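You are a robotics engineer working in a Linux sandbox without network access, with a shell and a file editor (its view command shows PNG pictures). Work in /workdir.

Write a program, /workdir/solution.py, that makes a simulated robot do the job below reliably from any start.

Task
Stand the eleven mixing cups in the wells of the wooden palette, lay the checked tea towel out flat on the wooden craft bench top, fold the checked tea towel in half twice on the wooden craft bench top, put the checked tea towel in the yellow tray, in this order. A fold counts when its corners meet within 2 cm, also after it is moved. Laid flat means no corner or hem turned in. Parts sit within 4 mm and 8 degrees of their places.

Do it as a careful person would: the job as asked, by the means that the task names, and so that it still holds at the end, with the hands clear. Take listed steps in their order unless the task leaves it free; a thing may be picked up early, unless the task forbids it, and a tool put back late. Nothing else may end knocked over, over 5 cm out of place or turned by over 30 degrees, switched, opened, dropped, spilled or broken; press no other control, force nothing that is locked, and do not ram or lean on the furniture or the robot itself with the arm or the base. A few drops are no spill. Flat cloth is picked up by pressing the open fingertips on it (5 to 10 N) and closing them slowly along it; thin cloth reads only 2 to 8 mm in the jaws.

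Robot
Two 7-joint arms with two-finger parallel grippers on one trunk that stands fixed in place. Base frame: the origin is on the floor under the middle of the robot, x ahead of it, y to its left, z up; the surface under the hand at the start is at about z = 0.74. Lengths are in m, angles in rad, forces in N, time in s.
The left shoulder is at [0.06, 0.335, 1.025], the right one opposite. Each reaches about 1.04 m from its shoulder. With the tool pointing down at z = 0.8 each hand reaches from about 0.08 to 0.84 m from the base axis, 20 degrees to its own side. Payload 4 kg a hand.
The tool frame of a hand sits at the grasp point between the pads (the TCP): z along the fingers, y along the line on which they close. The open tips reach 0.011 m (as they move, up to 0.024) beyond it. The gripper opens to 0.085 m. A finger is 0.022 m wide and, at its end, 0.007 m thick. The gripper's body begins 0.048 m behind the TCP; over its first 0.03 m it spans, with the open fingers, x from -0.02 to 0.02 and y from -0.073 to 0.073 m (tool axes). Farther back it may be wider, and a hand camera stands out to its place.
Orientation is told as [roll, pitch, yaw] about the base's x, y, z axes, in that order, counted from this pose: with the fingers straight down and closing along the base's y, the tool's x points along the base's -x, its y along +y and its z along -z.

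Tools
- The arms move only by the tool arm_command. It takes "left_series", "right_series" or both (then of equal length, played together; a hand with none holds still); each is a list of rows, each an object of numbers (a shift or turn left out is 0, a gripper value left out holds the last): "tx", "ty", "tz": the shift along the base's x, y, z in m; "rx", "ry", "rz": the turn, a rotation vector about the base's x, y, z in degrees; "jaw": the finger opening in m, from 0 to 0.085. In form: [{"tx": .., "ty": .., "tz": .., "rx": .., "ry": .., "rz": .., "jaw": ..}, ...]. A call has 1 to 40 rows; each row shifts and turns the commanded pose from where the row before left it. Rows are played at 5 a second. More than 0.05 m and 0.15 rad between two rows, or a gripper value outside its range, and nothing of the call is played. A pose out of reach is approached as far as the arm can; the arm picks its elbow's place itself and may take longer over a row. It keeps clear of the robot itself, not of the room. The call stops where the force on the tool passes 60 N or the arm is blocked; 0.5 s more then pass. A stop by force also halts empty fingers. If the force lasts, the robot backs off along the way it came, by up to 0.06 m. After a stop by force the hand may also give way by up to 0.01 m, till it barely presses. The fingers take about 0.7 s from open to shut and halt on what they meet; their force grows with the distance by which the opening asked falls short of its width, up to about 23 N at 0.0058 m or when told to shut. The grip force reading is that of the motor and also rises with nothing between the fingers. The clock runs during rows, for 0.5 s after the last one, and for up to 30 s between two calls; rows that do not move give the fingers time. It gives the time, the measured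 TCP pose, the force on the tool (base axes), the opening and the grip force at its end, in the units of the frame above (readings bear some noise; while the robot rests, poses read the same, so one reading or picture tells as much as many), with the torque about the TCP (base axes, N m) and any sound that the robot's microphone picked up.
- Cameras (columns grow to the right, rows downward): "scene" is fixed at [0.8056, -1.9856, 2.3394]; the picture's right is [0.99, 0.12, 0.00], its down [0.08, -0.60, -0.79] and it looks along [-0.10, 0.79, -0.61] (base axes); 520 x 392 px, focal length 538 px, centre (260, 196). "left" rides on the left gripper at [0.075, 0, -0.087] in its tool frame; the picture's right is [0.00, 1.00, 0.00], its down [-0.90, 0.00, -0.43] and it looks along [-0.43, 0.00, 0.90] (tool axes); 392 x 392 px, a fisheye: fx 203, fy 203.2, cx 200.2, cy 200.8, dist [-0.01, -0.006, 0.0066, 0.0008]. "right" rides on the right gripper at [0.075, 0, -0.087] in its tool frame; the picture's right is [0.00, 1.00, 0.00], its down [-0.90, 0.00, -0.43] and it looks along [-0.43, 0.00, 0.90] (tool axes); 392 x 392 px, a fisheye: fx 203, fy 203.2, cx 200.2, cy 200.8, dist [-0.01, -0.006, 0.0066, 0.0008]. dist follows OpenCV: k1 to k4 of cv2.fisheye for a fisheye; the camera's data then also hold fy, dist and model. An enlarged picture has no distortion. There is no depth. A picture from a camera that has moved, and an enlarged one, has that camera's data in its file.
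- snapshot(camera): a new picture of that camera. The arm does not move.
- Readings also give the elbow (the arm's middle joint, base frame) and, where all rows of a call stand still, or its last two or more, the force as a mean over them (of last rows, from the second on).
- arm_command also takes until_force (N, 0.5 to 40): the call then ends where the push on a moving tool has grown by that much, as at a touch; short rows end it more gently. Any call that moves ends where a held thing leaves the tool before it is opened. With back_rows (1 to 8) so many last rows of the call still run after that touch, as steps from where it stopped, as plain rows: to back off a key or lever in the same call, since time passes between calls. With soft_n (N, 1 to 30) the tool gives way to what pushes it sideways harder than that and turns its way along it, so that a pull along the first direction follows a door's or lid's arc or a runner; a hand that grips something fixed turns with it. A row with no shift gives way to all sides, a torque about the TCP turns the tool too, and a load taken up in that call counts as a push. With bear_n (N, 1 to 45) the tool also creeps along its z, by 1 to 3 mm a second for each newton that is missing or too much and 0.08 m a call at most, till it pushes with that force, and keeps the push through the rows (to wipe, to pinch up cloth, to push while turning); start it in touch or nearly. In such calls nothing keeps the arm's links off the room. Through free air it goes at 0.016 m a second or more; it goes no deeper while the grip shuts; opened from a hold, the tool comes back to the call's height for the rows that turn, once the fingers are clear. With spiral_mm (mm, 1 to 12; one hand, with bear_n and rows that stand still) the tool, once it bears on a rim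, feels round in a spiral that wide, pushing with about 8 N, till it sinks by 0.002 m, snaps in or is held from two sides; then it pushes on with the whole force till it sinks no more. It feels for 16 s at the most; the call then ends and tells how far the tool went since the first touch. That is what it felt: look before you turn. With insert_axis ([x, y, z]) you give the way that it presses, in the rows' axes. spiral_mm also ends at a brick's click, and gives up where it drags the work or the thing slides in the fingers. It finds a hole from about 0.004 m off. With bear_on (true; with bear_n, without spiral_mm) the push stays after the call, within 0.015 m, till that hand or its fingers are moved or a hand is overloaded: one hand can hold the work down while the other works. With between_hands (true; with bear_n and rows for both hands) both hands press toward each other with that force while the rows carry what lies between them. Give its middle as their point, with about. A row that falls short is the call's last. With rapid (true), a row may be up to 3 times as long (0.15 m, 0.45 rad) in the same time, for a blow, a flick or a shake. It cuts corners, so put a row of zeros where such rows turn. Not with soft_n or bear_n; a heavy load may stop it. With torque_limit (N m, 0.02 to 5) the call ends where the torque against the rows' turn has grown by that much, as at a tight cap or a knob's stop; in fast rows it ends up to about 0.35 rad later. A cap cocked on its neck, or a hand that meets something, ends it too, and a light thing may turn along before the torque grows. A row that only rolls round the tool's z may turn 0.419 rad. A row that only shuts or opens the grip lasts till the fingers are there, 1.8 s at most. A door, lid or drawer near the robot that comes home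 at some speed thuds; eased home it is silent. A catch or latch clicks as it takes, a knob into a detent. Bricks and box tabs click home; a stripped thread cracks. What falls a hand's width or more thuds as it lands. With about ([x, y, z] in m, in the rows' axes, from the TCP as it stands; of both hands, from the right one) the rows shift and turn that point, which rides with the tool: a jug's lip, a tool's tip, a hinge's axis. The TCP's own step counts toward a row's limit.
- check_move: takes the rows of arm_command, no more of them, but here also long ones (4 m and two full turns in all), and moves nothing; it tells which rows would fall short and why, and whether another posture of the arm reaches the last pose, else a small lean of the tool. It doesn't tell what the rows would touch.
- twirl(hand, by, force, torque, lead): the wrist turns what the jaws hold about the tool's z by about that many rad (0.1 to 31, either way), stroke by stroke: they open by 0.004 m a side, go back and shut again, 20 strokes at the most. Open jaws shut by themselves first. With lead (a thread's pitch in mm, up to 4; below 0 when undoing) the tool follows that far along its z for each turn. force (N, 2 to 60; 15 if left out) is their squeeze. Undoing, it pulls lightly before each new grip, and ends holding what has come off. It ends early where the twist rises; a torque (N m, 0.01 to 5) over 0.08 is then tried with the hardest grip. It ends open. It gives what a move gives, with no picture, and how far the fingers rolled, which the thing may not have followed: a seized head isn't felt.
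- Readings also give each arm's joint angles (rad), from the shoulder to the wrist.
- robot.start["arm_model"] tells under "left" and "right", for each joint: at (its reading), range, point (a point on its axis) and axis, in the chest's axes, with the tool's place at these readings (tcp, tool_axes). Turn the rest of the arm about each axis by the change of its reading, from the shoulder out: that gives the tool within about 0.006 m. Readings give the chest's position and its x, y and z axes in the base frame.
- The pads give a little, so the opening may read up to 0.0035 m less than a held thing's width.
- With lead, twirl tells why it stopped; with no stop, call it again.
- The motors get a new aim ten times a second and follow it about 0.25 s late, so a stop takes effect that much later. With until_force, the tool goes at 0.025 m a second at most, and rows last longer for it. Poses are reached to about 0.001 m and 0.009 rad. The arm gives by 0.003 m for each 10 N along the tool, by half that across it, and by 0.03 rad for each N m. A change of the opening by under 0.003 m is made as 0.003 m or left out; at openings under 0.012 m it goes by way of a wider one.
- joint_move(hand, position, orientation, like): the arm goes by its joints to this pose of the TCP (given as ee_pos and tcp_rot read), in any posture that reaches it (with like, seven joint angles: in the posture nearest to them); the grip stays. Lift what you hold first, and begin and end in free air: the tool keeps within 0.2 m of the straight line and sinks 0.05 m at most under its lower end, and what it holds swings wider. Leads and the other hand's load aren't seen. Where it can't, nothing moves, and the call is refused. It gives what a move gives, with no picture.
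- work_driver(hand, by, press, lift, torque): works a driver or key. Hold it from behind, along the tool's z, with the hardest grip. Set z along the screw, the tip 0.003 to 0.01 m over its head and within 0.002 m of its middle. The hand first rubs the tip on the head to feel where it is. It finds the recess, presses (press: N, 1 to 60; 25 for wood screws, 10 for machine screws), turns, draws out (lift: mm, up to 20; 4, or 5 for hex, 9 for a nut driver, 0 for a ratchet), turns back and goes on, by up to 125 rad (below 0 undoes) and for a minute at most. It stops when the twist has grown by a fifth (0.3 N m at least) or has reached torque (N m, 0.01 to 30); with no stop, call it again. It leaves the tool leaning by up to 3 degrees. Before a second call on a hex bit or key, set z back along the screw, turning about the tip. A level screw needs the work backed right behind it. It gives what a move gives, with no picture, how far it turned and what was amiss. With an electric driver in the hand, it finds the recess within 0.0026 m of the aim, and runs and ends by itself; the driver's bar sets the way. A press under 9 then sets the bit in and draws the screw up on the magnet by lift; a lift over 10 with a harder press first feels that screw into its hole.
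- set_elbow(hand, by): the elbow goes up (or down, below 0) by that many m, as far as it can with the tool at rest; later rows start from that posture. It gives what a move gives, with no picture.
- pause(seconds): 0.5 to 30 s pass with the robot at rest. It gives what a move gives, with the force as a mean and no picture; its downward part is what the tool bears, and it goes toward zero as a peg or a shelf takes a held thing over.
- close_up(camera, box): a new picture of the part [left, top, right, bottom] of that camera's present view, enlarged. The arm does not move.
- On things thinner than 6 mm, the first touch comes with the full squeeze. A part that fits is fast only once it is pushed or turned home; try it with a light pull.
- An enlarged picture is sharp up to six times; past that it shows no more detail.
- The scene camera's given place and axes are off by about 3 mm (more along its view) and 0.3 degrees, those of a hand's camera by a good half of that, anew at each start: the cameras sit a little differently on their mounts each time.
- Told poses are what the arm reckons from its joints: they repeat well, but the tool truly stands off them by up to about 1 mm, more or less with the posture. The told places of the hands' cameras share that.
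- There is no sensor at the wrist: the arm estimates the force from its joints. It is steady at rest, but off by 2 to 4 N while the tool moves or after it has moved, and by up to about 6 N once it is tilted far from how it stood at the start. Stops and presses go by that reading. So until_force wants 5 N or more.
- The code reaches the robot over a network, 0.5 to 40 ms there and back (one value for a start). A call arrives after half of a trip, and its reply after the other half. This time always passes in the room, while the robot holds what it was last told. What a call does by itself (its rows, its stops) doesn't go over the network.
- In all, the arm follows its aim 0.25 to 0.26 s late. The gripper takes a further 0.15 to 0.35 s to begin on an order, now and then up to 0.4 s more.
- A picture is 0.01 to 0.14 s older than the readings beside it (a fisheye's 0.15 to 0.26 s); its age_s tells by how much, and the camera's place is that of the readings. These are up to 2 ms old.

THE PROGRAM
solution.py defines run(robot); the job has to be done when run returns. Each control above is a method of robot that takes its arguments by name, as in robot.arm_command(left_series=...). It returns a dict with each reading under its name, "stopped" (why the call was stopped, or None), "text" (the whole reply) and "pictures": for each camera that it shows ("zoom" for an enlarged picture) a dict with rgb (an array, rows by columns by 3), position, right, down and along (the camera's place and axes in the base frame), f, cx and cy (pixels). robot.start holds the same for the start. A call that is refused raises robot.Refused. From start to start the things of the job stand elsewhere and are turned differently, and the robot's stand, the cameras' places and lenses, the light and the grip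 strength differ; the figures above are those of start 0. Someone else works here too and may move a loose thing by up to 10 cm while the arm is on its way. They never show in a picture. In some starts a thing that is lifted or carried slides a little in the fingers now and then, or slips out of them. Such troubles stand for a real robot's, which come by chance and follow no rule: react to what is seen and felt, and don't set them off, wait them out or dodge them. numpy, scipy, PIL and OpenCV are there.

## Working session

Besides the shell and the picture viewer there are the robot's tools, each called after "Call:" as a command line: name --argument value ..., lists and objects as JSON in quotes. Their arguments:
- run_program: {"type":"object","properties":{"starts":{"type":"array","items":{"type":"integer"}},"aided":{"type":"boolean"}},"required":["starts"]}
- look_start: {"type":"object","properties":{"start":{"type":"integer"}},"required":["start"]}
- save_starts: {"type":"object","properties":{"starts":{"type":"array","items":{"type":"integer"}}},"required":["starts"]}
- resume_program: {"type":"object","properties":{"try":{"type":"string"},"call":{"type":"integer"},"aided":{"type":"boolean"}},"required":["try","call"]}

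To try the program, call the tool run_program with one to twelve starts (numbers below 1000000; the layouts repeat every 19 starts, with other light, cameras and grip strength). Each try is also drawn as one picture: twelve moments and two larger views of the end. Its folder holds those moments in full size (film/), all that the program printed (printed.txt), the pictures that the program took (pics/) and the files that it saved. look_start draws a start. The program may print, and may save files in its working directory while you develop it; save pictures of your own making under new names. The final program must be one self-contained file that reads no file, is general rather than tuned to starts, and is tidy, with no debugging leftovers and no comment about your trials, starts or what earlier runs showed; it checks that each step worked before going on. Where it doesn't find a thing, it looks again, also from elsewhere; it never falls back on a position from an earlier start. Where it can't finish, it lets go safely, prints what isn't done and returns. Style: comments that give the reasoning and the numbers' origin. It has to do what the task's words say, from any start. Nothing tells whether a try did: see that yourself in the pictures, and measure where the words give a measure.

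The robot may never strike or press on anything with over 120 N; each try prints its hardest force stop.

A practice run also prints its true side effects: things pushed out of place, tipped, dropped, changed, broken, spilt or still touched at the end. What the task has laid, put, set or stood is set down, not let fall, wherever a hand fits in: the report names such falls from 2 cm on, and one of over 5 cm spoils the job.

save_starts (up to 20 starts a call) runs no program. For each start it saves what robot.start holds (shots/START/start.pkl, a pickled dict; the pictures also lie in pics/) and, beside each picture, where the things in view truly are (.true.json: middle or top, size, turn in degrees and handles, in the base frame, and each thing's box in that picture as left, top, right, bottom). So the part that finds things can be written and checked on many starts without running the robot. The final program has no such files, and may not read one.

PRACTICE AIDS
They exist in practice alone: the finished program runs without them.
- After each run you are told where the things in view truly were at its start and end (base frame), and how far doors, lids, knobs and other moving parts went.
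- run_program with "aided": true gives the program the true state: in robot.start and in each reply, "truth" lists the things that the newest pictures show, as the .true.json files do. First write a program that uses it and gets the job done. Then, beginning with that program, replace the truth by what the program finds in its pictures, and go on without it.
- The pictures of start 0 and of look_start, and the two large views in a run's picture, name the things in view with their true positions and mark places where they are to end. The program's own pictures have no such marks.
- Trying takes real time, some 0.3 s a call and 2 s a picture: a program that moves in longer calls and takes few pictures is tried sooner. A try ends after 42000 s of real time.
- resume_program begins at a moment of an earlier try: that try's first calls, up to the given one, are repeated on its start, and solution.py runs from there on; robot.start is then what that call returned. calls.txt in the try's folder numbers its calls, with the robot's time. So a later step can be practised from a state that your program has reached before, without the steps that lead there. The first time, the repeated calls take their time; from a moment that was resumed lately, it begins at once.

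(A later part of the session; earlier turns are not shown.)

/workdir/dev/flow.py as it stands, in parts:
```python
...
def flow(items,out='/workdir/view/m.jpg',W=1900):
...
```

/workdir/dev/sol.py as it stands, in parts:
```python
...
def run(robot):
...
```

```bash
cd /workdir && for s in 666 667 669 670 671 673; do echo "#### $s"; sed -n '/FLAT/,$p' runs/061_start$s/log.txt | grep -v "\] look\| tips \|yellow tray\|follow tray\|sides\|lifted\|VARIANT tipw" | sed 's/array//g; s/, /,/g' | cut -c1-190 | awk '/TROUBLE/{print; exit} {print}' | head -34; done
```

```text
#### 666
[162 229s 1415r] FLAT
[162 229s 1415r] == turn -90 [ 0.5444 -0.0678] [ 0.5658 -0.0678]
[163 229s 1416r]   ridge [('left',([ 0.4377,-0.0709]),2,10),('right',([ 0.6511,-0.0647]),2,0)]
[167 240s 1472r] slid [([-1.1, 0.5, 6.4]),([1.3,0.1,6.2])]
[168 241s 1478r]   elbow left [ 0.0394  0.0753 -0.0153]
[176 248s 1490r]   TRUE  [[0.37,0.081,0.743],[0.749,0.082,0.741],[0.766,-0.207,0.749],[0.378,-0.209,0.741]] 0.96 0.751
[199 273s 1523r]   TRUE  [[0.37,0.081,0.743],[0.749,0.082,0.741],[0.766,-0.207,0.749],[0.378,-0.209,0.741]] 0.96 0.751
[199 273s 1523r]   VARIANT over 0.037
[199 273s 1523r] == fold 1 1 [-1. -6.] [ 0.5642 -0.0142]
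[200 273s 1524r]   ridge [('left',([0.5627,0.0043]),-87,0),('right',([ 0.5707,-0.175 ]),-87,0)]
[203 287s 1581r] pinched [('left',([0.5627,0.0043]),0.0021,([-0.3,-0.2, 8.2]),0.7653),('right',([ 0.5707,-0.175 ]),0.0021,([-1.3, 0.2, 9.1]),0.7656)]
[205 293s 1651r]   TRUE carried [[0.247,0.143,0.772],[0.281,0.129,0.774],[0.292,-0.14,0.773],[0.28,-0.129,0.774]] 0.12 0.97
[206 298s 1707r]   TRUE carried [[0.38,0.139,0.763],[0.388,0.131,0.765],[0.385,-0.142,0.741],[0.385,-0.132,0.743]] 0.46 0.774
[215 308s 1737r]   TRUE  [[0.38,0.139,0.763],[0.388,0.131,0.766],[0.385,-0.142,0.741],[0.385,-0.132,0.743]] 0.48 0.772
[215 308s 1737r] RESULT [10. 12.] share 0.497 body [ 4. -5.] box [16.  5.]
[216 308s 1738r] == fold 2 [[0.3819 0.1308]
 [0.5771 0.1399]] [[ 0.385  -0.1456]
 [ 0.5829 -0.147 ]] overhang [0.018  0.0272]
[217 308s 1739r]   ridge [('left',([0.5522,0.1387]),3,0),('right',([0.4068,0.1319]),3,10)]
[221 315s 1754r]   TRUE down [[0.38,0.132,0.753],[0.387,0.128,0.759],[0.385,-0.142,0.741],[0.385,-0.132,0.743]] 0.47 0.772
[224 316s 1767r]   TRUE up [[0.381,0.125,0.768],[0.389,0.117,0.775],[0.385,-0.142,0.741],[0.385,-0.132,0.743]] 0.47 0.78
[227 323s 1833r]   TRUE shut [[0.383,0.103,0.774],[0.391,0.104,0.779],[0.385,-0.142,0.741],[0.385,-0.132,0.743]] 0.46 0.787
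[227 323s 1833r] scooped [(0.0,([ 0.9, 2.3,-2.2]),([0.5531,0.1098,0.7747])),(0.0032,([-0.7, 0.2, 0. ]),([0.4077,0.1031,0.7756]))]
[227 323s 1833r] TROUBLE the left hand holds no cloth
#### 667
[288 434s 2921r] FLAT
[288 434s 2921r] == turn -90 [ 0.5366 -0.1027] [ 0.5552 -0.1027]
[289 434s 2922r]   ridge [('left',([ 0.4276,-0.1043]),1,0),('right',([ 0.6456,-0.101 ]),1,0)]
[293 444s 2960r] slid [([-3.3,-1. , 4.9]),([0.5,1.1,5.7])]
[294 445s 2965r]   elbow right [-0.0159  0.079  -0.0117]
[302 452s 2977r]   TRUE  [[0.35,0.039,0.743],[0.742,0.048,0.752],[0.753,-0.236,0.741],[0.367,-0.253,0.741]] 0.98 0.752
[325 478s 3011r]   TRUE  [[0.35,0.039,0.743],[0.742,0.048,0.752],[0.753,-0.236,0.741],[0.367,-0.253,0.741]] 0.98 0.752
[325 478s 3011r]   VARIANT over 0.03
[325 478s 3011r] == fold 1 1 [2. 0.] [ 0.5642 -0.0144]
[326 478s 3012r]   ridge [('left',([ 0.5527,-0.0235]),-88,0),('right',([ 0.5583,-0.2061]),-88,0)]
[329 492s 3081r] pinched [('left',([ 0.5527,-0.0235]),0.002,([-1.2,-0.3, 9.3]),0.7655),('right',([ 0.5583,-0.2061]),0.002,([-0.9,-0.8, 9.2]),0.7657)]
[331 499s 3146r]   TRUE carried [[0.246,0.134,0.772],[0.282,0.107,0.771],[0.276,-0.139,0.769],[0.258,-0.136,0.776]] 0.11 0.969
[332 504s 3197r]   TRUE carried [[0.384,0.144,0.755],[0.381,0.115,0.741],[0.39,-0.15,0.741],[0.382,-0.141,0.741]] 0.47 0.776
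[344 517s 3231r]   TRUE  [[0.385,0.144,0.753],[0.381,0.115,0.741],[0.39,-0.15,0.741],[0.382,-0.141,0.741]] 0.49 0.774
[344 517s 3231r] RESULT [12. 32.] share 0.52 body [5. 2.] box [12. 10.]
[345 517s 3232r] == fold 2 [[0.3853 0.1351]
 [0.5759 0.1275]] [[ 0.3834 -0.1479]
 [ 0.5826 -0.147 ]] overhang [0.0156 0.008 ]
[346 517s 3233r]   ridge [('left',([0.5509,0.1285]),-2,0),('right',([0.4103,0.1341]),-2,10)]
[350 525s 3250r]   TRUE down [[0.385,0.141,0.747],[0.381,0.115,0.741],[0.39,-0.15,0.741],[0.382,-0.141,0.741]] 0.49 0.774
[353 526s 3263r]   TRUE up [[0.385,0.144,0.754],[0.381,0.115,0.741],[0.39,-0.15,0.741],[0.382,-0.141,0.741]] 0.49 0.781
[356 528s 3283r]   TRUE shut [[0.388,0.145,0.768],[0.381,0.115,0.741],[0.39,-0.15,0.741],[0.382,-0.141,0.741]] 0.48 0.788
[356 528s 3283r] scooped [(0.002,([ 1.2,-1.1,-0.1]),([0.5502,0.0994,0.775 ])),(0.0,([-0.1, 1.6,-1.8]),([0.4094,0.1062,0.7762]))]
[356 528s 3283r] TROUBLE the right hand holds no cloth
#### 669
[148 216s 1236r] FLAT
[148 216s 1236r] == turn 0 [ 0.5652 -0.0123] [ 0.5696 -0.0494]
[149 216s 1237r]   ridge [('left',([0.5659,0.0945]),-90,0),('right',([ 0.5645,-0.1191]),90,0)]
[153 223s 1268r] slid [([0.2,1.6,5.9]),([0.3,2.2,6. ])]
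[161 227s 1279r]   TRUE  [[0.375,0.104,0.742],[0.762,0.107,0.745],[0.768,-0.188,0.741],[0.374,-0.189,0.741]] 0.98 0.75
[184 253s 1316r]   TRUE  [[0.375,0.104,0.742],[0.762,0.107,0.745],[0.768,-0.188,0.741],[0.374,-0.189,0.741]] 0.98 0.75
[184 253s 1316r]   VARIANT over 0.037
[184 253s 1316r] == fold 1 0 [0. 1.] [ 0.5656 -0.0089]
[185 253s 1317r]   ridge [('left',([0.5689,0.0247]),-90,0),('right',([ 0.5702,-0.1537]),-90,0)]
[188 271s 1431r] pinched [('left',([0.5689,0.0247]),0.002,([-1.6, 0.8, 9.1]),0.7651),('right',([ 0.5702,-0.1537]),0.002,([-1.4,-1.9, 9.8]),0.7652)]
[190 277s 1509r]   TRUE carried [[0.257,0.148,0.773],[0.286,0.151,0.771],[0.286,-0.138,0.771],[0.279,-0.131,0.776]] 0.09 0.969
[191 282s 1565r]   TRUE carried [[0.385,0.14,0.749],[0.384,0.137,0.745],[0.386,-0.139,0.741],[0.387,-0.134,0.743]] 0.46 0.771
[200 293s 1597r]   TRUE  [[0.385,0.14,0.749],[0.385,0.137,0.745],[0.386,-0.139,0.741],[0.387,-0.134,0.743]] 0.48 0.771
[200 293s 1597r] RESULT [5. 5.] share 0.477 body [  2. -16.] box [ 12. -15.]
[201 293s 1598r] == fold 2 [[0.3888 0.1328]
 [0.5787 0.1286]] [[ 0.3861 -0.1369]
 [ 0.5821 -0.1403]] overhang [0.0148 0.0106]
[202 293s 1599r]   ridge [('left',([0.5537,0.1291]),-1,0),('right',([0.4138,0.1323]),-1,10)]
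[206 299s 1614r]   TRUE down [[0.385,0.138,0.747],[0.384,0.137,0.745],[0.386,-0.139,0.741],[0.387,-0.134,0.743]] 0.47 0.77
[209 301s 1631r]   TRUE up [[0.387,0.137,0.748],[0.386,0.136,0.745],[0.386,-0.139,0.741],[0.387,-0.134,0.743]] 0.46 0.778
[212 303s 1658r]   TRUE shut [[0.384,0.127,0.761],[0.385,0.134,0.746],[0.386,-0.139,0.741],[0.387,-0.134,0.743]] 0.47 0.775
[212 303s 1658r] scooped [(0.0,([ 0.2, 0.3,-0.8]),([0.5522,0.0995,0.7753])),(0.0,([ 0. ,-0.2,-1.4]),([0.4147,0.1027,0.7771]))]
[212 303s 1658r] TROUBLE the left hand holds no cloth
#### 670
[105 153s 878r] FLAT
[105 153s 878r] == turn -90 [ 0.5269 -0.0597] [ 0.5552 -0.0597]
[106 153s 879r]   ridge [('left',([ 0.6338,-0.0579]),-179,0),('right',([ 0.4199,-0.0614]),1,0)]
[110 164s 921r] slid [([0.6,0.3,5.6]),([-2.7, 0.8, 8.1])]
[111 165s 925r]   elbow right [ 0.0288 -0.0764 -0.0141]
[119 170s 933r]   TRUE  [[0.371,0.103,0.741],[0.755,0.071,0.741],[0.731,-0.216,0.746],[0.358,-0.185,0.741]] 0.95 0.758
[142 196s 971r]   TRUE  [[0.371,0.103,0.741],[0.755,0.071,0.741],[0.731,-0.216,0.746],[0.358,-0.185,0.741]] 0.95 0.758
[142 196s 971r]   VARIANT over 0.03
[142 196s 971r] == fold 1 -5 [  0. -11.] [ 0.5642 -0.0151]
[143 196s 972r]   ridge [('left',([0.5565,0.0149]),-91,0),('right',([ 0.5534,-0.1628]),-91,0)]
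[146 213s 1063r] pinched [('left',([0.5565,0.0149]),0.0032,([-2.6, 0.6, 8.8]),0.7653),('right',([ 0.5534,-0.1628]),0.0036,([-1.6, 0.4,10.3]),0.766)]
[148 220s 1142r]   TRUE carried [[0.265,0.146,0.773],[0.29,0.124,0.768],[0.297,-0.137,0.771],[0.265,-0.134,0.774]] 0.11 0.968
[149 225s 1190r]   TRUE carried [[0.382,0.142,0.758],[0.384,0.115,0.751],[0.395,-0.145,0.743],[0.382,-0.139,0.744]] 0.48 0.771
[158 235s 1215r]   TRUE  [[0.381,0.142,0.757],[0.384,0.115,0.751],[0.394,-0.145,0.743],[0.381,-0.139,0.744]] 0.49 0.77
[158 235s 1215r] RESULT [14. 28.] share 0.513 body [ 7. -2.] box [19.  6.]
[159 235s 1217r] == fold 2 [[0.384  0.1401]
 [0.5766 0.1416]] [[ 0.3793 -0.1442]
 [ 0.5793 -0.1482]] overhang [0.0214 0.0229]
[160 235s 1217r]   ridge [('left',([0.5516,0.1414]),0,0),('right',([0.409 ,0.1403]),0,10)]
[164 243s 1237r]   TRUE down [[0.382,0.14,0.753],[0.384,0.115,0.751],[0.394,-0.145,0.743],[0.381,-0.139,0.744]] 0.49 0.771
[167 244s 1250r]   TRUE up [[0.384,0.131,0.766],[0.383,0.115,0.751],[0.394,-0.145,0.743],[0.381,-0.139,0.744]] 0.48 0.779
[170 246s 1265r]   TRUE shut [[0.384,0.11,0.771],[0.383,0.115,0.753],[0.394,-0.145,0.743],[0.381,-0.139,0.744]] 0.46 0.784
[170 246s 1265r] scooped [(0.0025,([-1.6,-0.4, 0.7]),([0.5511,0.1124,0.7744])),(0.0014,([ 0.9, 0.9,-1. ]),([0.4092,0.1112,0.7762]))]
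[171 250s 1311r]   TRUE carried [[0.382,-0.128,0.75],[0.48,0.005,0.763],[0.392,-0.145,0.743],[0.381,-0.14,0.743]] 0.27 0.765
[174 251s 1326r]   TRUE over [[0.382,-0.128,0.751],[0.48,0.004,0.763],[0.392,-0.145,0.743],[0.381,-0.14,0.743]] 0.27 0.765
[183 260s 1354r]   TRUE  [[0.381,-0.131,0.747],[0.479,0.004,0.764],[0.392,-0.145,0.743],[0.381,-0.14,0.743]] 0.27 0.764
[183 260s 1354r]   layers [[2.0,2.0],[-17.0,-5.0],[4.0,41.0]]
[183 260s 1354r] RESULT est 50.6
[183 260s 1354r] RESULT [ 10.  18. 175.] share 0.266 body [6. 3.] box [12.  9.]
[183 260s 1354r]   layers [[2.0,2.0],[-17.0,-5.0],[4.0,41.0]]
[183 260s 1354r] TROUBLE the corners of the folded towel do not meet
#### 671
[126 183s 1036r] FLAT
[126 183s 1036r] == turn -90 [0.5407 0.0509] [ 0.5689 -0.0336]
[127 183s 1037r]   ridge [('left',([0.6471,0.0534]),-179,0),('right',([0.4343,0.0484]),1,0)]
[131 194s 1087r] slid [([-0.8, 1.3, 5.4]),([-4.6, 1. , 7.6])]
[139 200s 1101r]   TRUE  [[0.397,0.148,0.742],[0.765,0.089,0.75],[0.74,-0.196,0.741],[0.352,-0.135,0.741]] 0.96 0.752
[162 227s 1145r]   TRUE  [[0.387,0.13,0.747],[0.765,0.089,0.75],[0.74,-0.196,0.741],[0.352,-0.135,0.741]] 0.95 0.761
[162 227s 1145r]   VARIANT over 0.03
[162 227s 1145r] == fold 1 -7 [-1. -3.] [ 0.5649 -0.0024]
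[163 227s 1146r]   ridge [('left',([0.5689,0.0396]),-96,0),('right',([ 0.5497,-0.1374]),-96,0)]
[166 246s 1246r] pinched [('left',([0.5689,0.0396]),0.002,([-1.4, 0.4, 9.2]),0.7653),('right',([ 0.5497,-0.1374]),0.002,([-2.4,-0.2, 7.2]),0.7655)]
[168 252s 1307r]   TRUE carried [[0.269,0.154,0.772],[0.29,0.122,0.77],[0.283,-0.127,0.771],[0.27,-0.115,0.774]] 0.11 0.969
[169 257s 1365r]   TRUE carried [[0.384,0.15,0.756],[0.385,0.123,0.743],[0.386,-0.134,0.741],[0.386,-0.125,0.743]] 0.46 0.777
[178 268s 1397r]   TRUE  [[0.384,0.15,0.755],[0.385,0.123,0.743],[0.386,-0.134,0.741],[0.386,-0.125,0.743]] 0.48 0.777
[178 268s 1397r] RESULT [ 9. 30.] share 0.48 body [  0. -12.] box [10. -8.]
[179 268s 1398r] == fold 2 [[0.3838 0.1441]
 [0.561  0.1435]] [[ 0.3839 -0.1315]
 [ 0.5798 -0.1314]] overhang [0.0126 0.0119]
[180 268s 1399r]   ridge [('left',([0.536 ,0.1435]),0,0),('right',([0.4088,0.144 ]),180,-10)]
[184 274s 1415r]   TRUE down [[0.384,0.142,0.749],[0.385,0.123,0.743],[0.386,-0.134,0.741],[0.386,-0.125,0.743]] 0.47 0.777
[187 276s 1430r]   TRUE up [[0.384,0.134,0.764],[0.386,0.121,0.743],[0.386,-0.134,0.741],[0.386,-0.125,0.743]] 0.45 0.784
[190 286s 1538r]   TRUE shut [[0.38,0.125,0.771],[0.387,0.117,0.743],[0.386,-0.134,0.741],[0.386,-0.125,0.743]] 0.44 0.79
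[190 286s 1538r] scooped [(0.0072,([-3.2,-0.2, 0.9]),([0.5365,0.1144,0.7756])),(0.002,([-2.6, 0.9, 0.6]),([0.4091,0.1151,0.7756]))]
[191 290s 1582r]   TRUE carried [[0.388,-0.103,0.756],[0.472,0.052,0.741],[0.385,-0.133,0.741],[0.386,-0.124,0.743]] 0.28 0.783
[194 291s 1595r]   TRUE over [[0.388,-0.103,0.756],[0.472,0.052,0.741],[0.385,-0.133,0.741],[0.386,-0.124,0.743]] 0.28 0.783
[203 300s 1633r]   TRUE  [[0.397,-0.165,0.746],[0.48,0.026,0.741],[0.385,-0.134,0.741],[0.385,-0.126,0.743]] 0.3 0.772
[203 300s 1633r]   layers [[2.0,2.0],[22.0,17.0],[22.0,17.0]]
[203 300s 1633r] RESULT est 25.9
[203 300s 1633r] RESULT [  8.  41. 208.] share 0.293 body [30. -8.] box [51.  7.]
[203 300s 1633r] TROUBLE the corners of the folded towel do not meet
#### 673
[189 278s 1729r] FLAT
[189 278s 1729r] == turn 90 [ 0.5452 -0.1058] [ 0.5672 -0.1058]
[190 278s 1730r]   ridge [('left',([ 0.4395,-0.1096]),2,10),('right',([ 0.6508,-0.1021]),2,0)]
[194 289s 1784r] slid [([-1.7,-1.1, 7.9]),([ 1.1,-1.8, 5.2])]
[195 290s 1789r]   elbow right [-0.0153  0.0793 -0.0115]
[203 297s 1800r]   TRUE  [[0.367,0.037,0.741],[0.719,0.065,0.744],[0.765,-0.222,0.749],[0.389,-0.246,0.753]] 0.92 0.759
[226 323s 1836r]   TRUE  [[0.367,0.037,0.741],[0.719,0.065,0.744],[0.765,-0.222,0.749],[0.389,-0.246,0.753]] 0.92 0.759
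[226 323s 1836r]   VARIANT over 0.037
[226 323s 1836r] == fold 1 5 [-4.  3.] [ 0.5642 -0.0112]
[227 323s 1837r]   ridge [('left',([ 0.5666,-0.0354]),-88,0),('right',([ 0.5735,-0.2119]),-88,0)]
[230 346s 2005r] pinched [('left',([ 0.5666,-0.0354]),0.002,([-0.8,-1.2, 8.8]),0.7651),('right',([ 0.5735,-0.2119]),0.002,([ 0.3,-0.5, 8.1]),0.7654)]
[232 352s 2078r]   TRUE carried [[0.258,0.147,0.771],[0.297,0.12,0.767],[0.282,-0.131,0.775],[0.26,-0.121,0.78]] 0.12 0.969
[233 357s 2137r]   TRUE carried [[0.382,0.148,0.759],[0.384,0.14,0.753],[0.386,-0.139,0.741],[0.388,-0.124,0.755]] 0.47 0.772
[242 367s 2169r]   TRUE  [[0.382,0.148,0.758],[0.384,0.14,0.752],[0.387,-0.139,0.741],[0.388,-0.124,0.755]] 0.48 0.772
[242 367s 2169r] RESULT [10. 21.] share 0.492 body [  6. -11.] box [18. -4.]
[243 367s 2170r] == fold 2 [[0.3864 0.1416]
 [0.578  0.1374]] [[ 0.3847 -0.139 ]
 [ 0.5827 -0.1413]] overhang [0.0258 0.0216]
[244 367s 2171r]   ridge [('left',([0.553 ,0.1379]),-1,0),('right',([0.4114,0.141 ]),-1,10)]
[248 376s 2187r]   TRUE down [[0.383,0.144,0.751],[0.384,0.136,0.747],[0.387,-0.139,0.741],[0.388,-0.124,0.755]] 0.48 0.772
[251 377s 2200r]   TRUE up [[0.38,0.129,0.764],[0.382,0.13,0.755],[0.387,-0.139,0.741],[0.388,-0.124,0.755]] 0.48 0.779
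[254 379s 2220r]   TRUE shut [[0.376,0.118,0.771],[0.381,0.134,0.756],[0.387,-0.139,0.741],[0.388,-0.124,0.755]] 0.48 0.78
[254 379s 2220r] scooped [(0.0,([-0.6,-1.2, 2.6]),([0.5534,0.1074,0.7749])),(0.002,([ 0.7,-0.4,-1.6]),([0.4107,0.1119,0.7768]))]
[254 379s 2220r] TROUBLE the left hand holds no cloth
```

```bash
cd /workdir && for s in 674 676 681 683 614 619; do echo "#### $s"; sed -n '/FLAT/,$p' runs/061_start$s/log.txt | grep -v "\] look\| tips \|yellow tray\|follow tray\|sides\|lifted\|VARIANT tipw\|ridge\|pinched\|slid\|elbow\|layers\|FLAT" | sed 's/array//g; s/, /,/g; s/0\././g' | cut -c1-150 | awk '/TROUBLE/{print; exit} {print}' | awk '{k=$0; sub(/^\[[^]]*\]/,"",k); if(k!=p) print; p=k}' | head -24; done; ls runs/061_start666/v*.jpg | sed -n '1,60p' | xargs -n1 basename | tr '\n' ' '
```

```text
#### 674
[105 149s 717r] == turn -90 [ .5424 -.0589] [ .5552 -.0589]
[118 165s 779r]   TRUE  [[.356,.074,.749],[.737,.094,.752],[.758,-.196,.741],[.369,-.215,.745]] .98 .752
[141 190s 814r]   VARIANT over .037
[141 190s 814r] == fold 1 3 [ 2. -1.] [ .5642 -.0113]
[147 210s 931r]   TRUE carried [[.233,.145,.782],[.303,.119,.77],[.263,-.134,.771],[.254,-.134,.775]] .12 .969
[148 214s 985r]   TRUE carried [[.387,.141,.751],[.413,.114,.745],[.384,-.14,.742],[.381,-.138,.747]] .47 .781
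[157 225s 1015r]   TRUE  [[.387,.142,.753],[.413,.114,.745],[.384,-.14,.742],[.381,-.138,.747]] .49 .782
[157 225s 1015r] RESULT [ 6. 39.] share .487 body [  4. -14.] box [11. -3.]
[158 225s 1016r] == fold 2 [[.3862 .1305]
 [.5723 .1332]] [[ .3806 -.1387]
 [ .5796 -.1455]] overhang [.0128 .0176]
[163 232s 1032r]   TRUE down [[.384,.135,.748],[.413,.114,.745],[.384,-.14,.742],[.381,-.138,.747]] .49 .78
[166 234s 1048r]   TRUE up [[.382,.125,.758],[.414,.113,.746],[.384,-.14,.742],[.381,-.138,.747]] .47 .784
[169 236s 1073r]   TRUE shut [[.385,.1,.753],[.414,.112,.746],[.384,-.14,.742],[.381,-.138,.747]] .44 .782
[169 236s 1073r] scooped [(.0014,([-.6, 1.3, .5]),([.5483,.1043,.7743])),(.0022,([-1.4, 1.8,-1.4]),([.4133,.1007,.7753]))]
[170 240s 1120r]   TRUE carried [[.387,-.106,.746],[.483,.024,.741],[.383,-.143,.742],[.38,-.141,.747]] .27 .773
[173 241s 1138r]   TRUE over [[.387,-.106,.746],[.483,.024,.741],[.383,-.143,.742],[.38,-.141,.747]] .27 .77
[182 249s 1170r]   TRUE  [[.387,-.107,.751],[.483,.024,.741],[.383,-.143,.742],[.38,-.141,.747]] .27 .77
[182 249s 1170r] RESULT est 39.3
[182 249s 1170r] RESULT [  6.  37. 195.] share .254 body [ 4. -4.] box [26.  5.]
[182 249s 1170r] TROUBLE the corners of the folded towel do not meet
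#### 676
[134 202s 1134r] == turn -90 [ .5333 -.1076] [ .5552 -.1076]
[148 221s 1196r]   TRUE  [[.356,.032,.741],[.745,.04,.741],[.754,-.248,.741],[.377,-.256,.757]] .97 .757
[171 246s 1232r]   VARIANT over .03
[171 246s 1232r] == fold 1 1 [-.  2.] [ .5642 -.0159]
[177 266s 1371r]   TRUE carried [[.249,.137,.772],[.287,.124,.771],[.279,-.136,.77],[.248,-.134,.784]] .12 .969
[178 271s 1439r]   TRUE carried [[.379,.136,.762],[.385,.129,.763],[.385,-.142,.741],[.388,-.135,.758]] .47 .774
[187 281s 1466r]   TRUE  [[.379,.136,.762],[.385,.129,.763],[.385,-.142,.741],[.388,-.135,.758]] .49 .774
[187 281s 1466r] RESULT [ 9. 19.] share .499 body [ 6. -8.] box [16. -1.]
[188 281s 1467r] == fold 2 [[.3802 .1324]
 [.5747 .1342]] [[ .3826 -.142 ]
 [ .5816 -.148 ]] overhang [.0144 .0162]
[193 288s 1482r]   TRUE down [[.38,.129,.751],[.385,.125,.757],[.385,-.142,.741],[.388,-.135,.758]] .48 .773
[196 290s 1501r]   TRUE up [[.38,.118,.766],[.387,.113,.771],[.385,-.142,.741],[.388,-.135,.758]] .47 .779
[199 291s 1519r]   TRUE shut [[.378,.111,.768],[.386,.104,.769],[.385,-.142,.741],[.388,-.135,.758]] .47 .772
[199 291s 1519r] scooped [(.0,([-.1, .6, .4]),([.5501,.1053,.7755])),(.0,([ .6, 1. ,-1.2]),([.405 ,.1036,.7755]))]
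[199 291s 1519r] TROUBLE the left hand holds no cloth
#### 681
[133 190s 1028r] == turn -89 [ .5285 -.0637] [ .5552 -.0637]
[146 205s 1093r]   TRUE  [[.371,.1,.745],[.756,.038,.741],[.694,-.246,.741],[.355,-.188,.741]] .91 .77
[169 228s 1128r]   VARIANT over .037
[169 228s 1128r] == fold 1 -10 [-5. 18.] [ .5642 -.0119]
[175 251s 1299r]   TRUE carried [[.25,.103,.767],[.303,.126,.769],[.323,-.077,.741],[.282,-.14,.825]] .12 .968
[176 256s 1349r]   TRUE carried [[.379,.099,.75],[.394,.114,.756],[.338,-.081,.741],[.449,-.137,.741]] .43 .77
[185 266s 1376r]   TRUE  [[.377,.094,.751],[.394,.114,.756],[.338,-.081,.741],[.449,-.138,.741]] .44 .77
[185 266s 1376r] RESULT [ 27. 125.] share .453 body [ 11. -4.] box [ 45. -22.]
[186 266s 1377r] == fold 2 [[.3857 .1099]
 [.5704 .1102]] [[ .3436 -.0881]
 [ .5793 -.1489]] overhang [-.0051 -.0048]
[191 273s 1390r]   TRUE down [[.379,.086,.75],[.393,.095,.757],[.338,-.081,.741],[.449,-.138,.741]] .41 .771
[194 274s 1403r]   TRUE up [[.378,.079,.752],[.393,.088,.758],[.338,-.081,.741],[.449,-.138,.741]] .4 .772
[197 276s 1412r]   TRUE shut [[.378,.078,.753],[.393,.086,.758],[.338,-.081,.741],[.449,-.138,.741]] .4 .773
[197 276s 1412r] scooped [(.0,([-6.4,22.6,-3.2]),([.5452,.0904,.772 ])),(.0,([  7.5,-24.4,  6.6]),([.4172,.0712,.7734]))]
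[197 276s 1412r] TROUBLE the left hand holds no cloth
#### 683
[133 191s 1037r] == turn 1 [ .5597 -.0068] [ .5552 -.0494]
[146 202s 1077r]   TRUE  [[.751,-.183,.746],[.363,-.191,.741],[.362,.105,.741],[.746,.106,.741]] .97 .752
[169 228s 1114r]   VARIANT over .037
[169 228s 1114r] == fold 1 1 [2. .] [ .5642 -.0104]
[175 249s 1258r]   TRUE carried [[.273,-.135,.774],[.263,-.141,.78],[.277,.147,.772],[.28,.144,.771]] .11 .97
[176 254s 1311r]   TRUE carried [[.39,-.139,.741],[.386,-.142,.742],[.38,.142,.753],[.386,.141,.751]] .48 .769
[185 264s 1342r]   TRUE  [[.39,-.139,.741],[.386,-.142,.742],[.38,.141,.751],[.386,.14,.749]] .49 .769
[185 264s 1342r] RESULT [5. 6.] share .495 body [ 6. -9.] box [16. -3.]
[186 264s 1343r] == fold 2 [[.3815 .1346]
 [.5761 .1374]] [[ .383  -.1405]
 [ .582  -.1435]] overhang [.0181 .0209]
[191 271s 1359r]   TRUE down [[.39,-.139,.741],[.386,-.142,.742],[.38,.137,.746],[.386,.136,.745]] .48 .769
[194 272s 1376r]   TRUE up [[.39,-.139,.742],[.386,-.142,.743],[.381,.137,.747],[.386,.138,.745]] .48 .769
[197 275s 1403r]   TRUE shut [[.39,-.139,.742],[.386,-.142,.743],[.38,.136,.751],[.385,.136,.748]] .48 .769
[197 275s 1403r] scooped [(.0,([ .3,-.2, 1.5]),([.5519,.1072,.7747])),(.0,([-.3, 1.2, .7]),([.4076,.1045,.7755]))]
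[197 275s 1403r] TROUBLE the left hand holds no cloth
#### 614
[105 147s 798r] == turn -89 [.5456 .0309] [ .568  -.0389]
[118 163s 859r]   TRUE  [[.381,.122,.741],[.76,.035,.741],[.611,-.22,.741],[.371,-.166,.741]] .83 .791
[141 191s 906r]   VARIANT over .037
[141 191s 906r] == fold 1 -8 [-5. 25.] [ .5642 -.0014]
[147 214s 1072r]   TRUE carried [[.243,.109,.775],[.311,.139,.77],[.273,-.074,.721],[.261,-.123,.83]] .13 .967
[148 219s 1128r]   TRUE carried [[.381,.104,.75],[.394,.121,.741],[.334,-.074,.742],[.447,-.145,.741]] .45 .784
[157 229s 1160r]   TRUE  [[.381,.104,.751],[.394,.121,.741],[.334,-.074,.742],[.445,-.144,.741]] .47 .784
[157 229s 1160r] RESULT [ 24. 131.] share .483 body [ 18. -32.] box [39.  1.]
[158 229s 1161r] == fold 2 [[.3928 .1216]
 [.577  .1399]] [[ .3485 -.0832]
 [ .5797 -.1418]] overhang [-.004   .0144]
[163 236s 1175r]   TRUE down [[.381,.091,.753],[.394,.109,.741],[.334,-.074,.742],[.445,-.144,.741]] .45 .781
[166 237s 1189r]   TRUE up [[.382,.08,.754],[.395,.099,.741],[.334,-.074,.742],[.445,-.144,.741]] .44 .785
[169 240s 1210r]   TRUE shut [[.382,.08,.754],[.395,.099,.741],[.334,-.074,.742],[.445,-.145,.741]] .44 .78
[169 240s 1210r] scooped [(.0024,([-6.6,22.1, .2]),([.5538,.1182,.7726])),(.0,([  6.8,-21.1,  3. ]),([.4298,.0856,.7765]))]
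[169 240s 1210r] TROUBLE the right hand holds no cloth
#### 619
[118 173s 867r] == turn -89 [ .5308 -.1122] [ .5552 -.1122]
[131 192s 927r]   TRUE  [[.351,.009,.741],[.735,.045,.743],[.755,-.248,.741],[.372,-.278,.741]] .97 .752
[154 217s 962r]   VARIANT over .03
[154 217s 962r] == fold 1 5 [ 5. -4.] [ .5642 -.0167]
[160 240s 1130r]   TRUE carried [[.241,.127,.773],[.298,.118,.766],[.28,-.146,.77],[.269,-.138,.771]] .13 .968
[161 245s 1177r]   TRUE carried [[.378,.128,.764],[.386,.115,.741],[.387,-.152,.741],[.382,-.151,.742]] .48 .784
[170 255s 1205r]   TRUE  [[.378,.128,.764],[.386,.115,.741],[.387,-.152,.741],[.383,-.151,.742]] .48 .784
[170 255s 1205r] RESULT [ 4. 28.] share .521 body [8. 1.] box [16.  7.]
[171 255s 1206r] == fold 2 [[.3771 .1305]
 [.5719 .1383]] [[ .3803 -.152 ]
 [ .5822 -.1526]] overhang [.0132 .0211]
[176 263s 1222r]   TRUE down [[.378,.128,.764],[.386,.115,.741],[.387,-.152,.741],[.383,-.151,.742]] .48 .784
[179 265s 1233r]   TRUE up [[.378,.126,.777],[.386,.115,.741],[.387,-.152,.741],[.383,-.151,.742]] .48 .786
[182 267s 1248r]   TRUE shut [[.38,.107,.787],[.386,.114,.741],[.387,-.152,.741],[.383,-.151,.742]] .46 .787
[182 267s 1248r] scooped [(.0023,([-1.5, 1.1,-.1]),([.5485,.1092,.7756])),(.0021,([-.3, .3, .8]),([.4029,.1019,.7755]))]
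[183 270s 1295r]   TRUE carried [[.385,-.132,.769],[.497,-.003,.762],[.386,-.152,.741],[.381,-.151,.743]] .26 .77
[186 272s 1312r]   TRUE over [[.385,-.133,.769],[.496,-.003,.762],[.386,-.152,.741],[.381,-.151,.742]] .26 .77
[195 280s 1341r]   TRUE  [[.383,-.148,.747],[.497,-.002,.76],[.386,-.152,.741],[.381,-.151,.742]] .26 .77
[195 280s 1342r] RESULT est 28.6
[195 280s 1342r] RESULT [  5.   8. 19.] share .264 body [4. 5.] box [14. 1.]
[195 280s 1342r] TROUBLE the corners of the folded towel do not meet
v001_towel_43.jpg v002_towel_57.jpg v003_towel_71.jpg v004_towel_86.jpg v005_towel_97.jpg v006_towel_112.jpg v007_towel_132.jpg v008_towel_149.jpg v009_towel_162.jpg v010_towel_176.jpg v011_towel_199.jpg v012_towel_215.jpg v013_scene_216.jpg v014_down_220.jpg v015_down_221.jpg v016_up_223.jpg v017_up_224.jpg v018_shut_226.jpg v019_shut_227.jpg 
```

```bash
cd /workdir && python3 - <<'EOF'
import glob,subprocess
a=[]
for s in (666,669,683):
    F=sorted(glob.glob(f'runs/061_start{s}/v*.jpg')); i=next(k for k,f in enumerate(F) if 'scene' in f)
    a+=F[i-2:i+7]+['/']
subprocess.run(['python3','dev/flow.py','0.55',*a[:-1]])
EOF
```

```text
(1398, 1765, 3)
```

View /workdir/view/m.jpg

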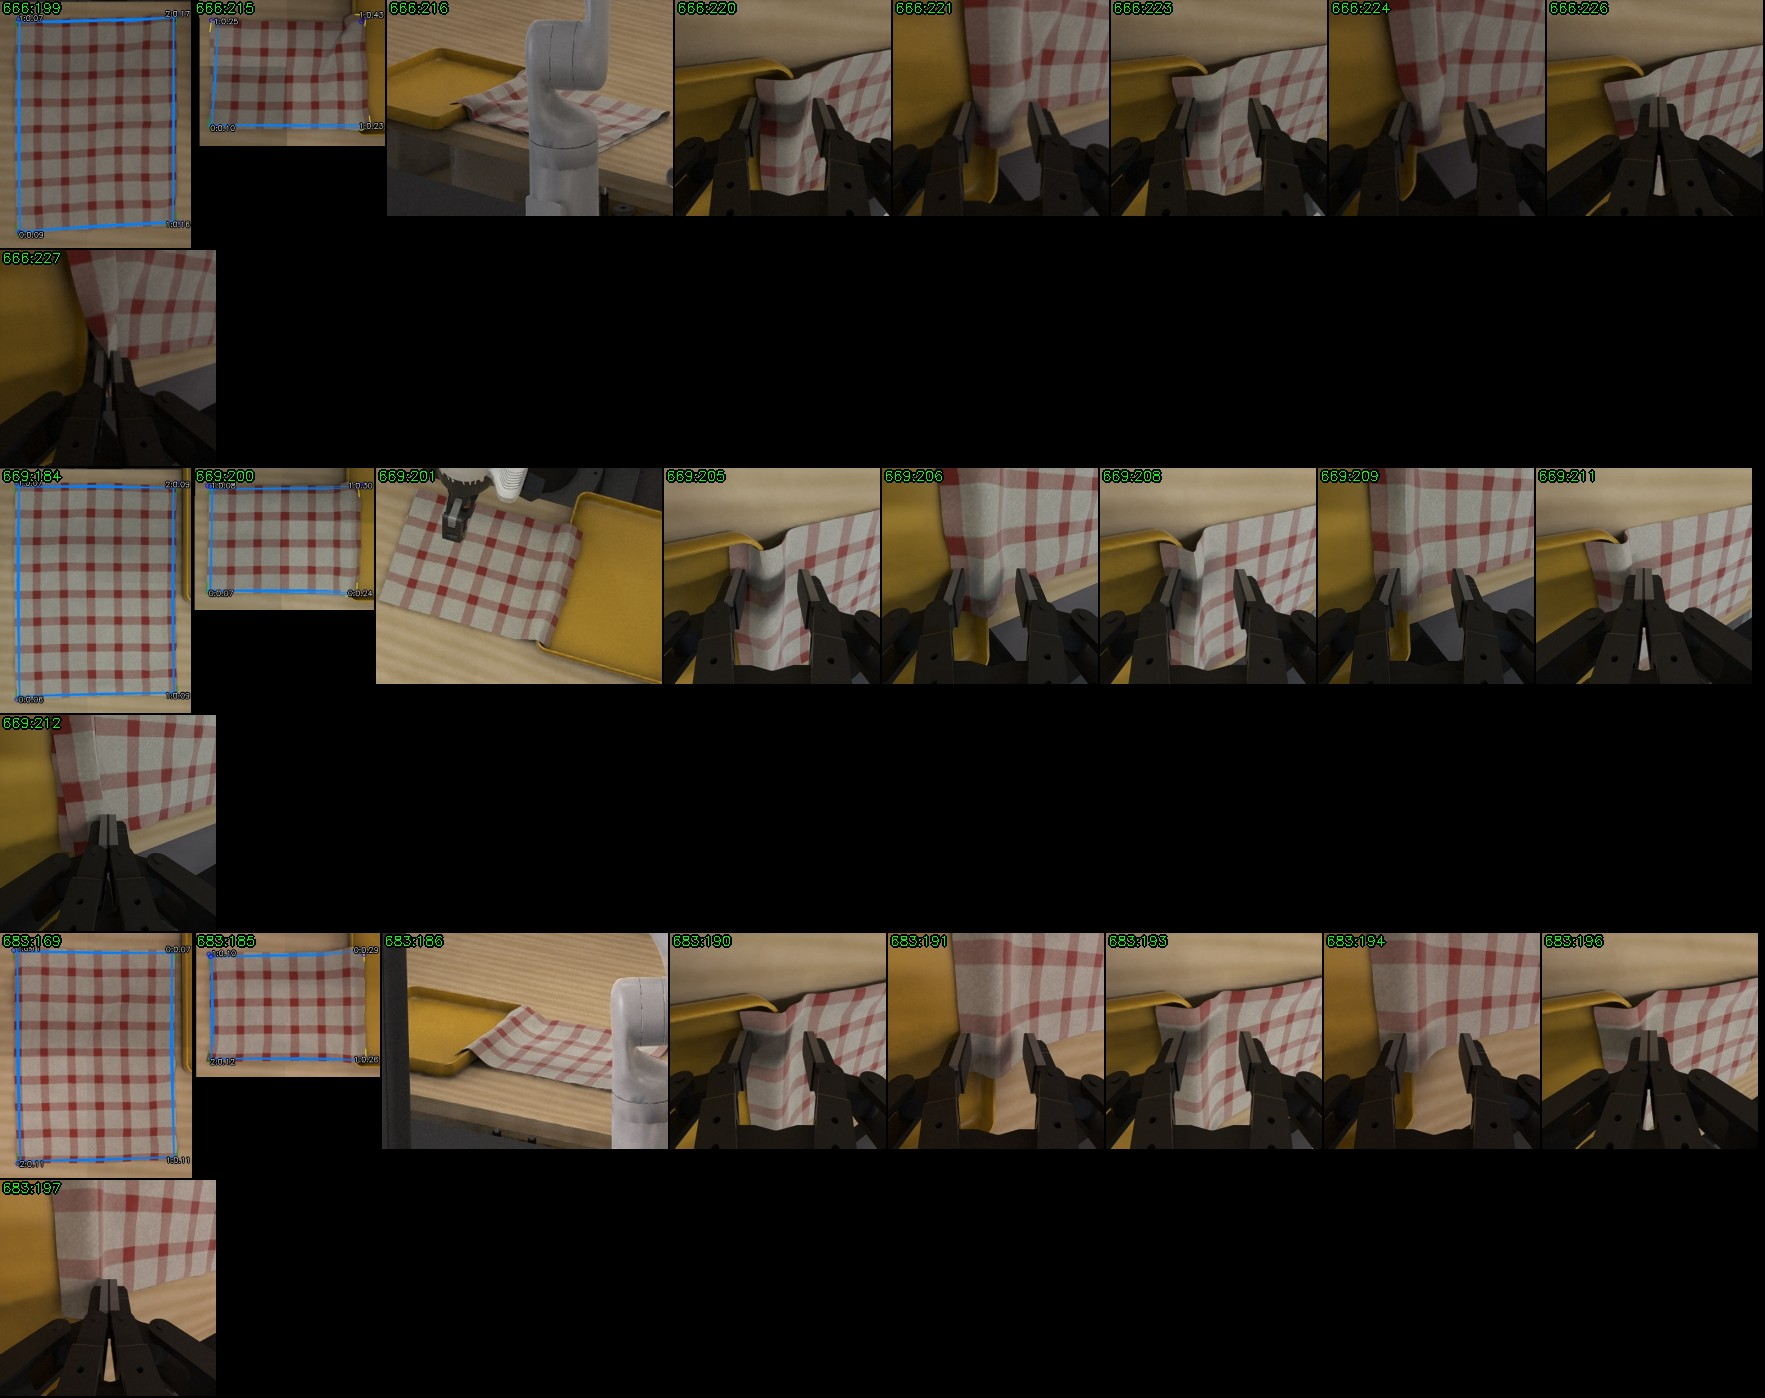

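```bash
cd /workdir && python3 - <<'EOF'
import glob,subprocess
a=[]
for s in (667,670,671,674,619,676,673,614):
    F=sorted(glob.glob(f'runs/061_start{s}/v*.jpg')); i=next(k for k,f in enumerate(F) if 'scene' in f)
    a+=F[i-2:i+1]
subprocess.run(['python3','dev/flow.py','0.62',*a])
EOF
```

```text
(1135, 1854, 3)
```

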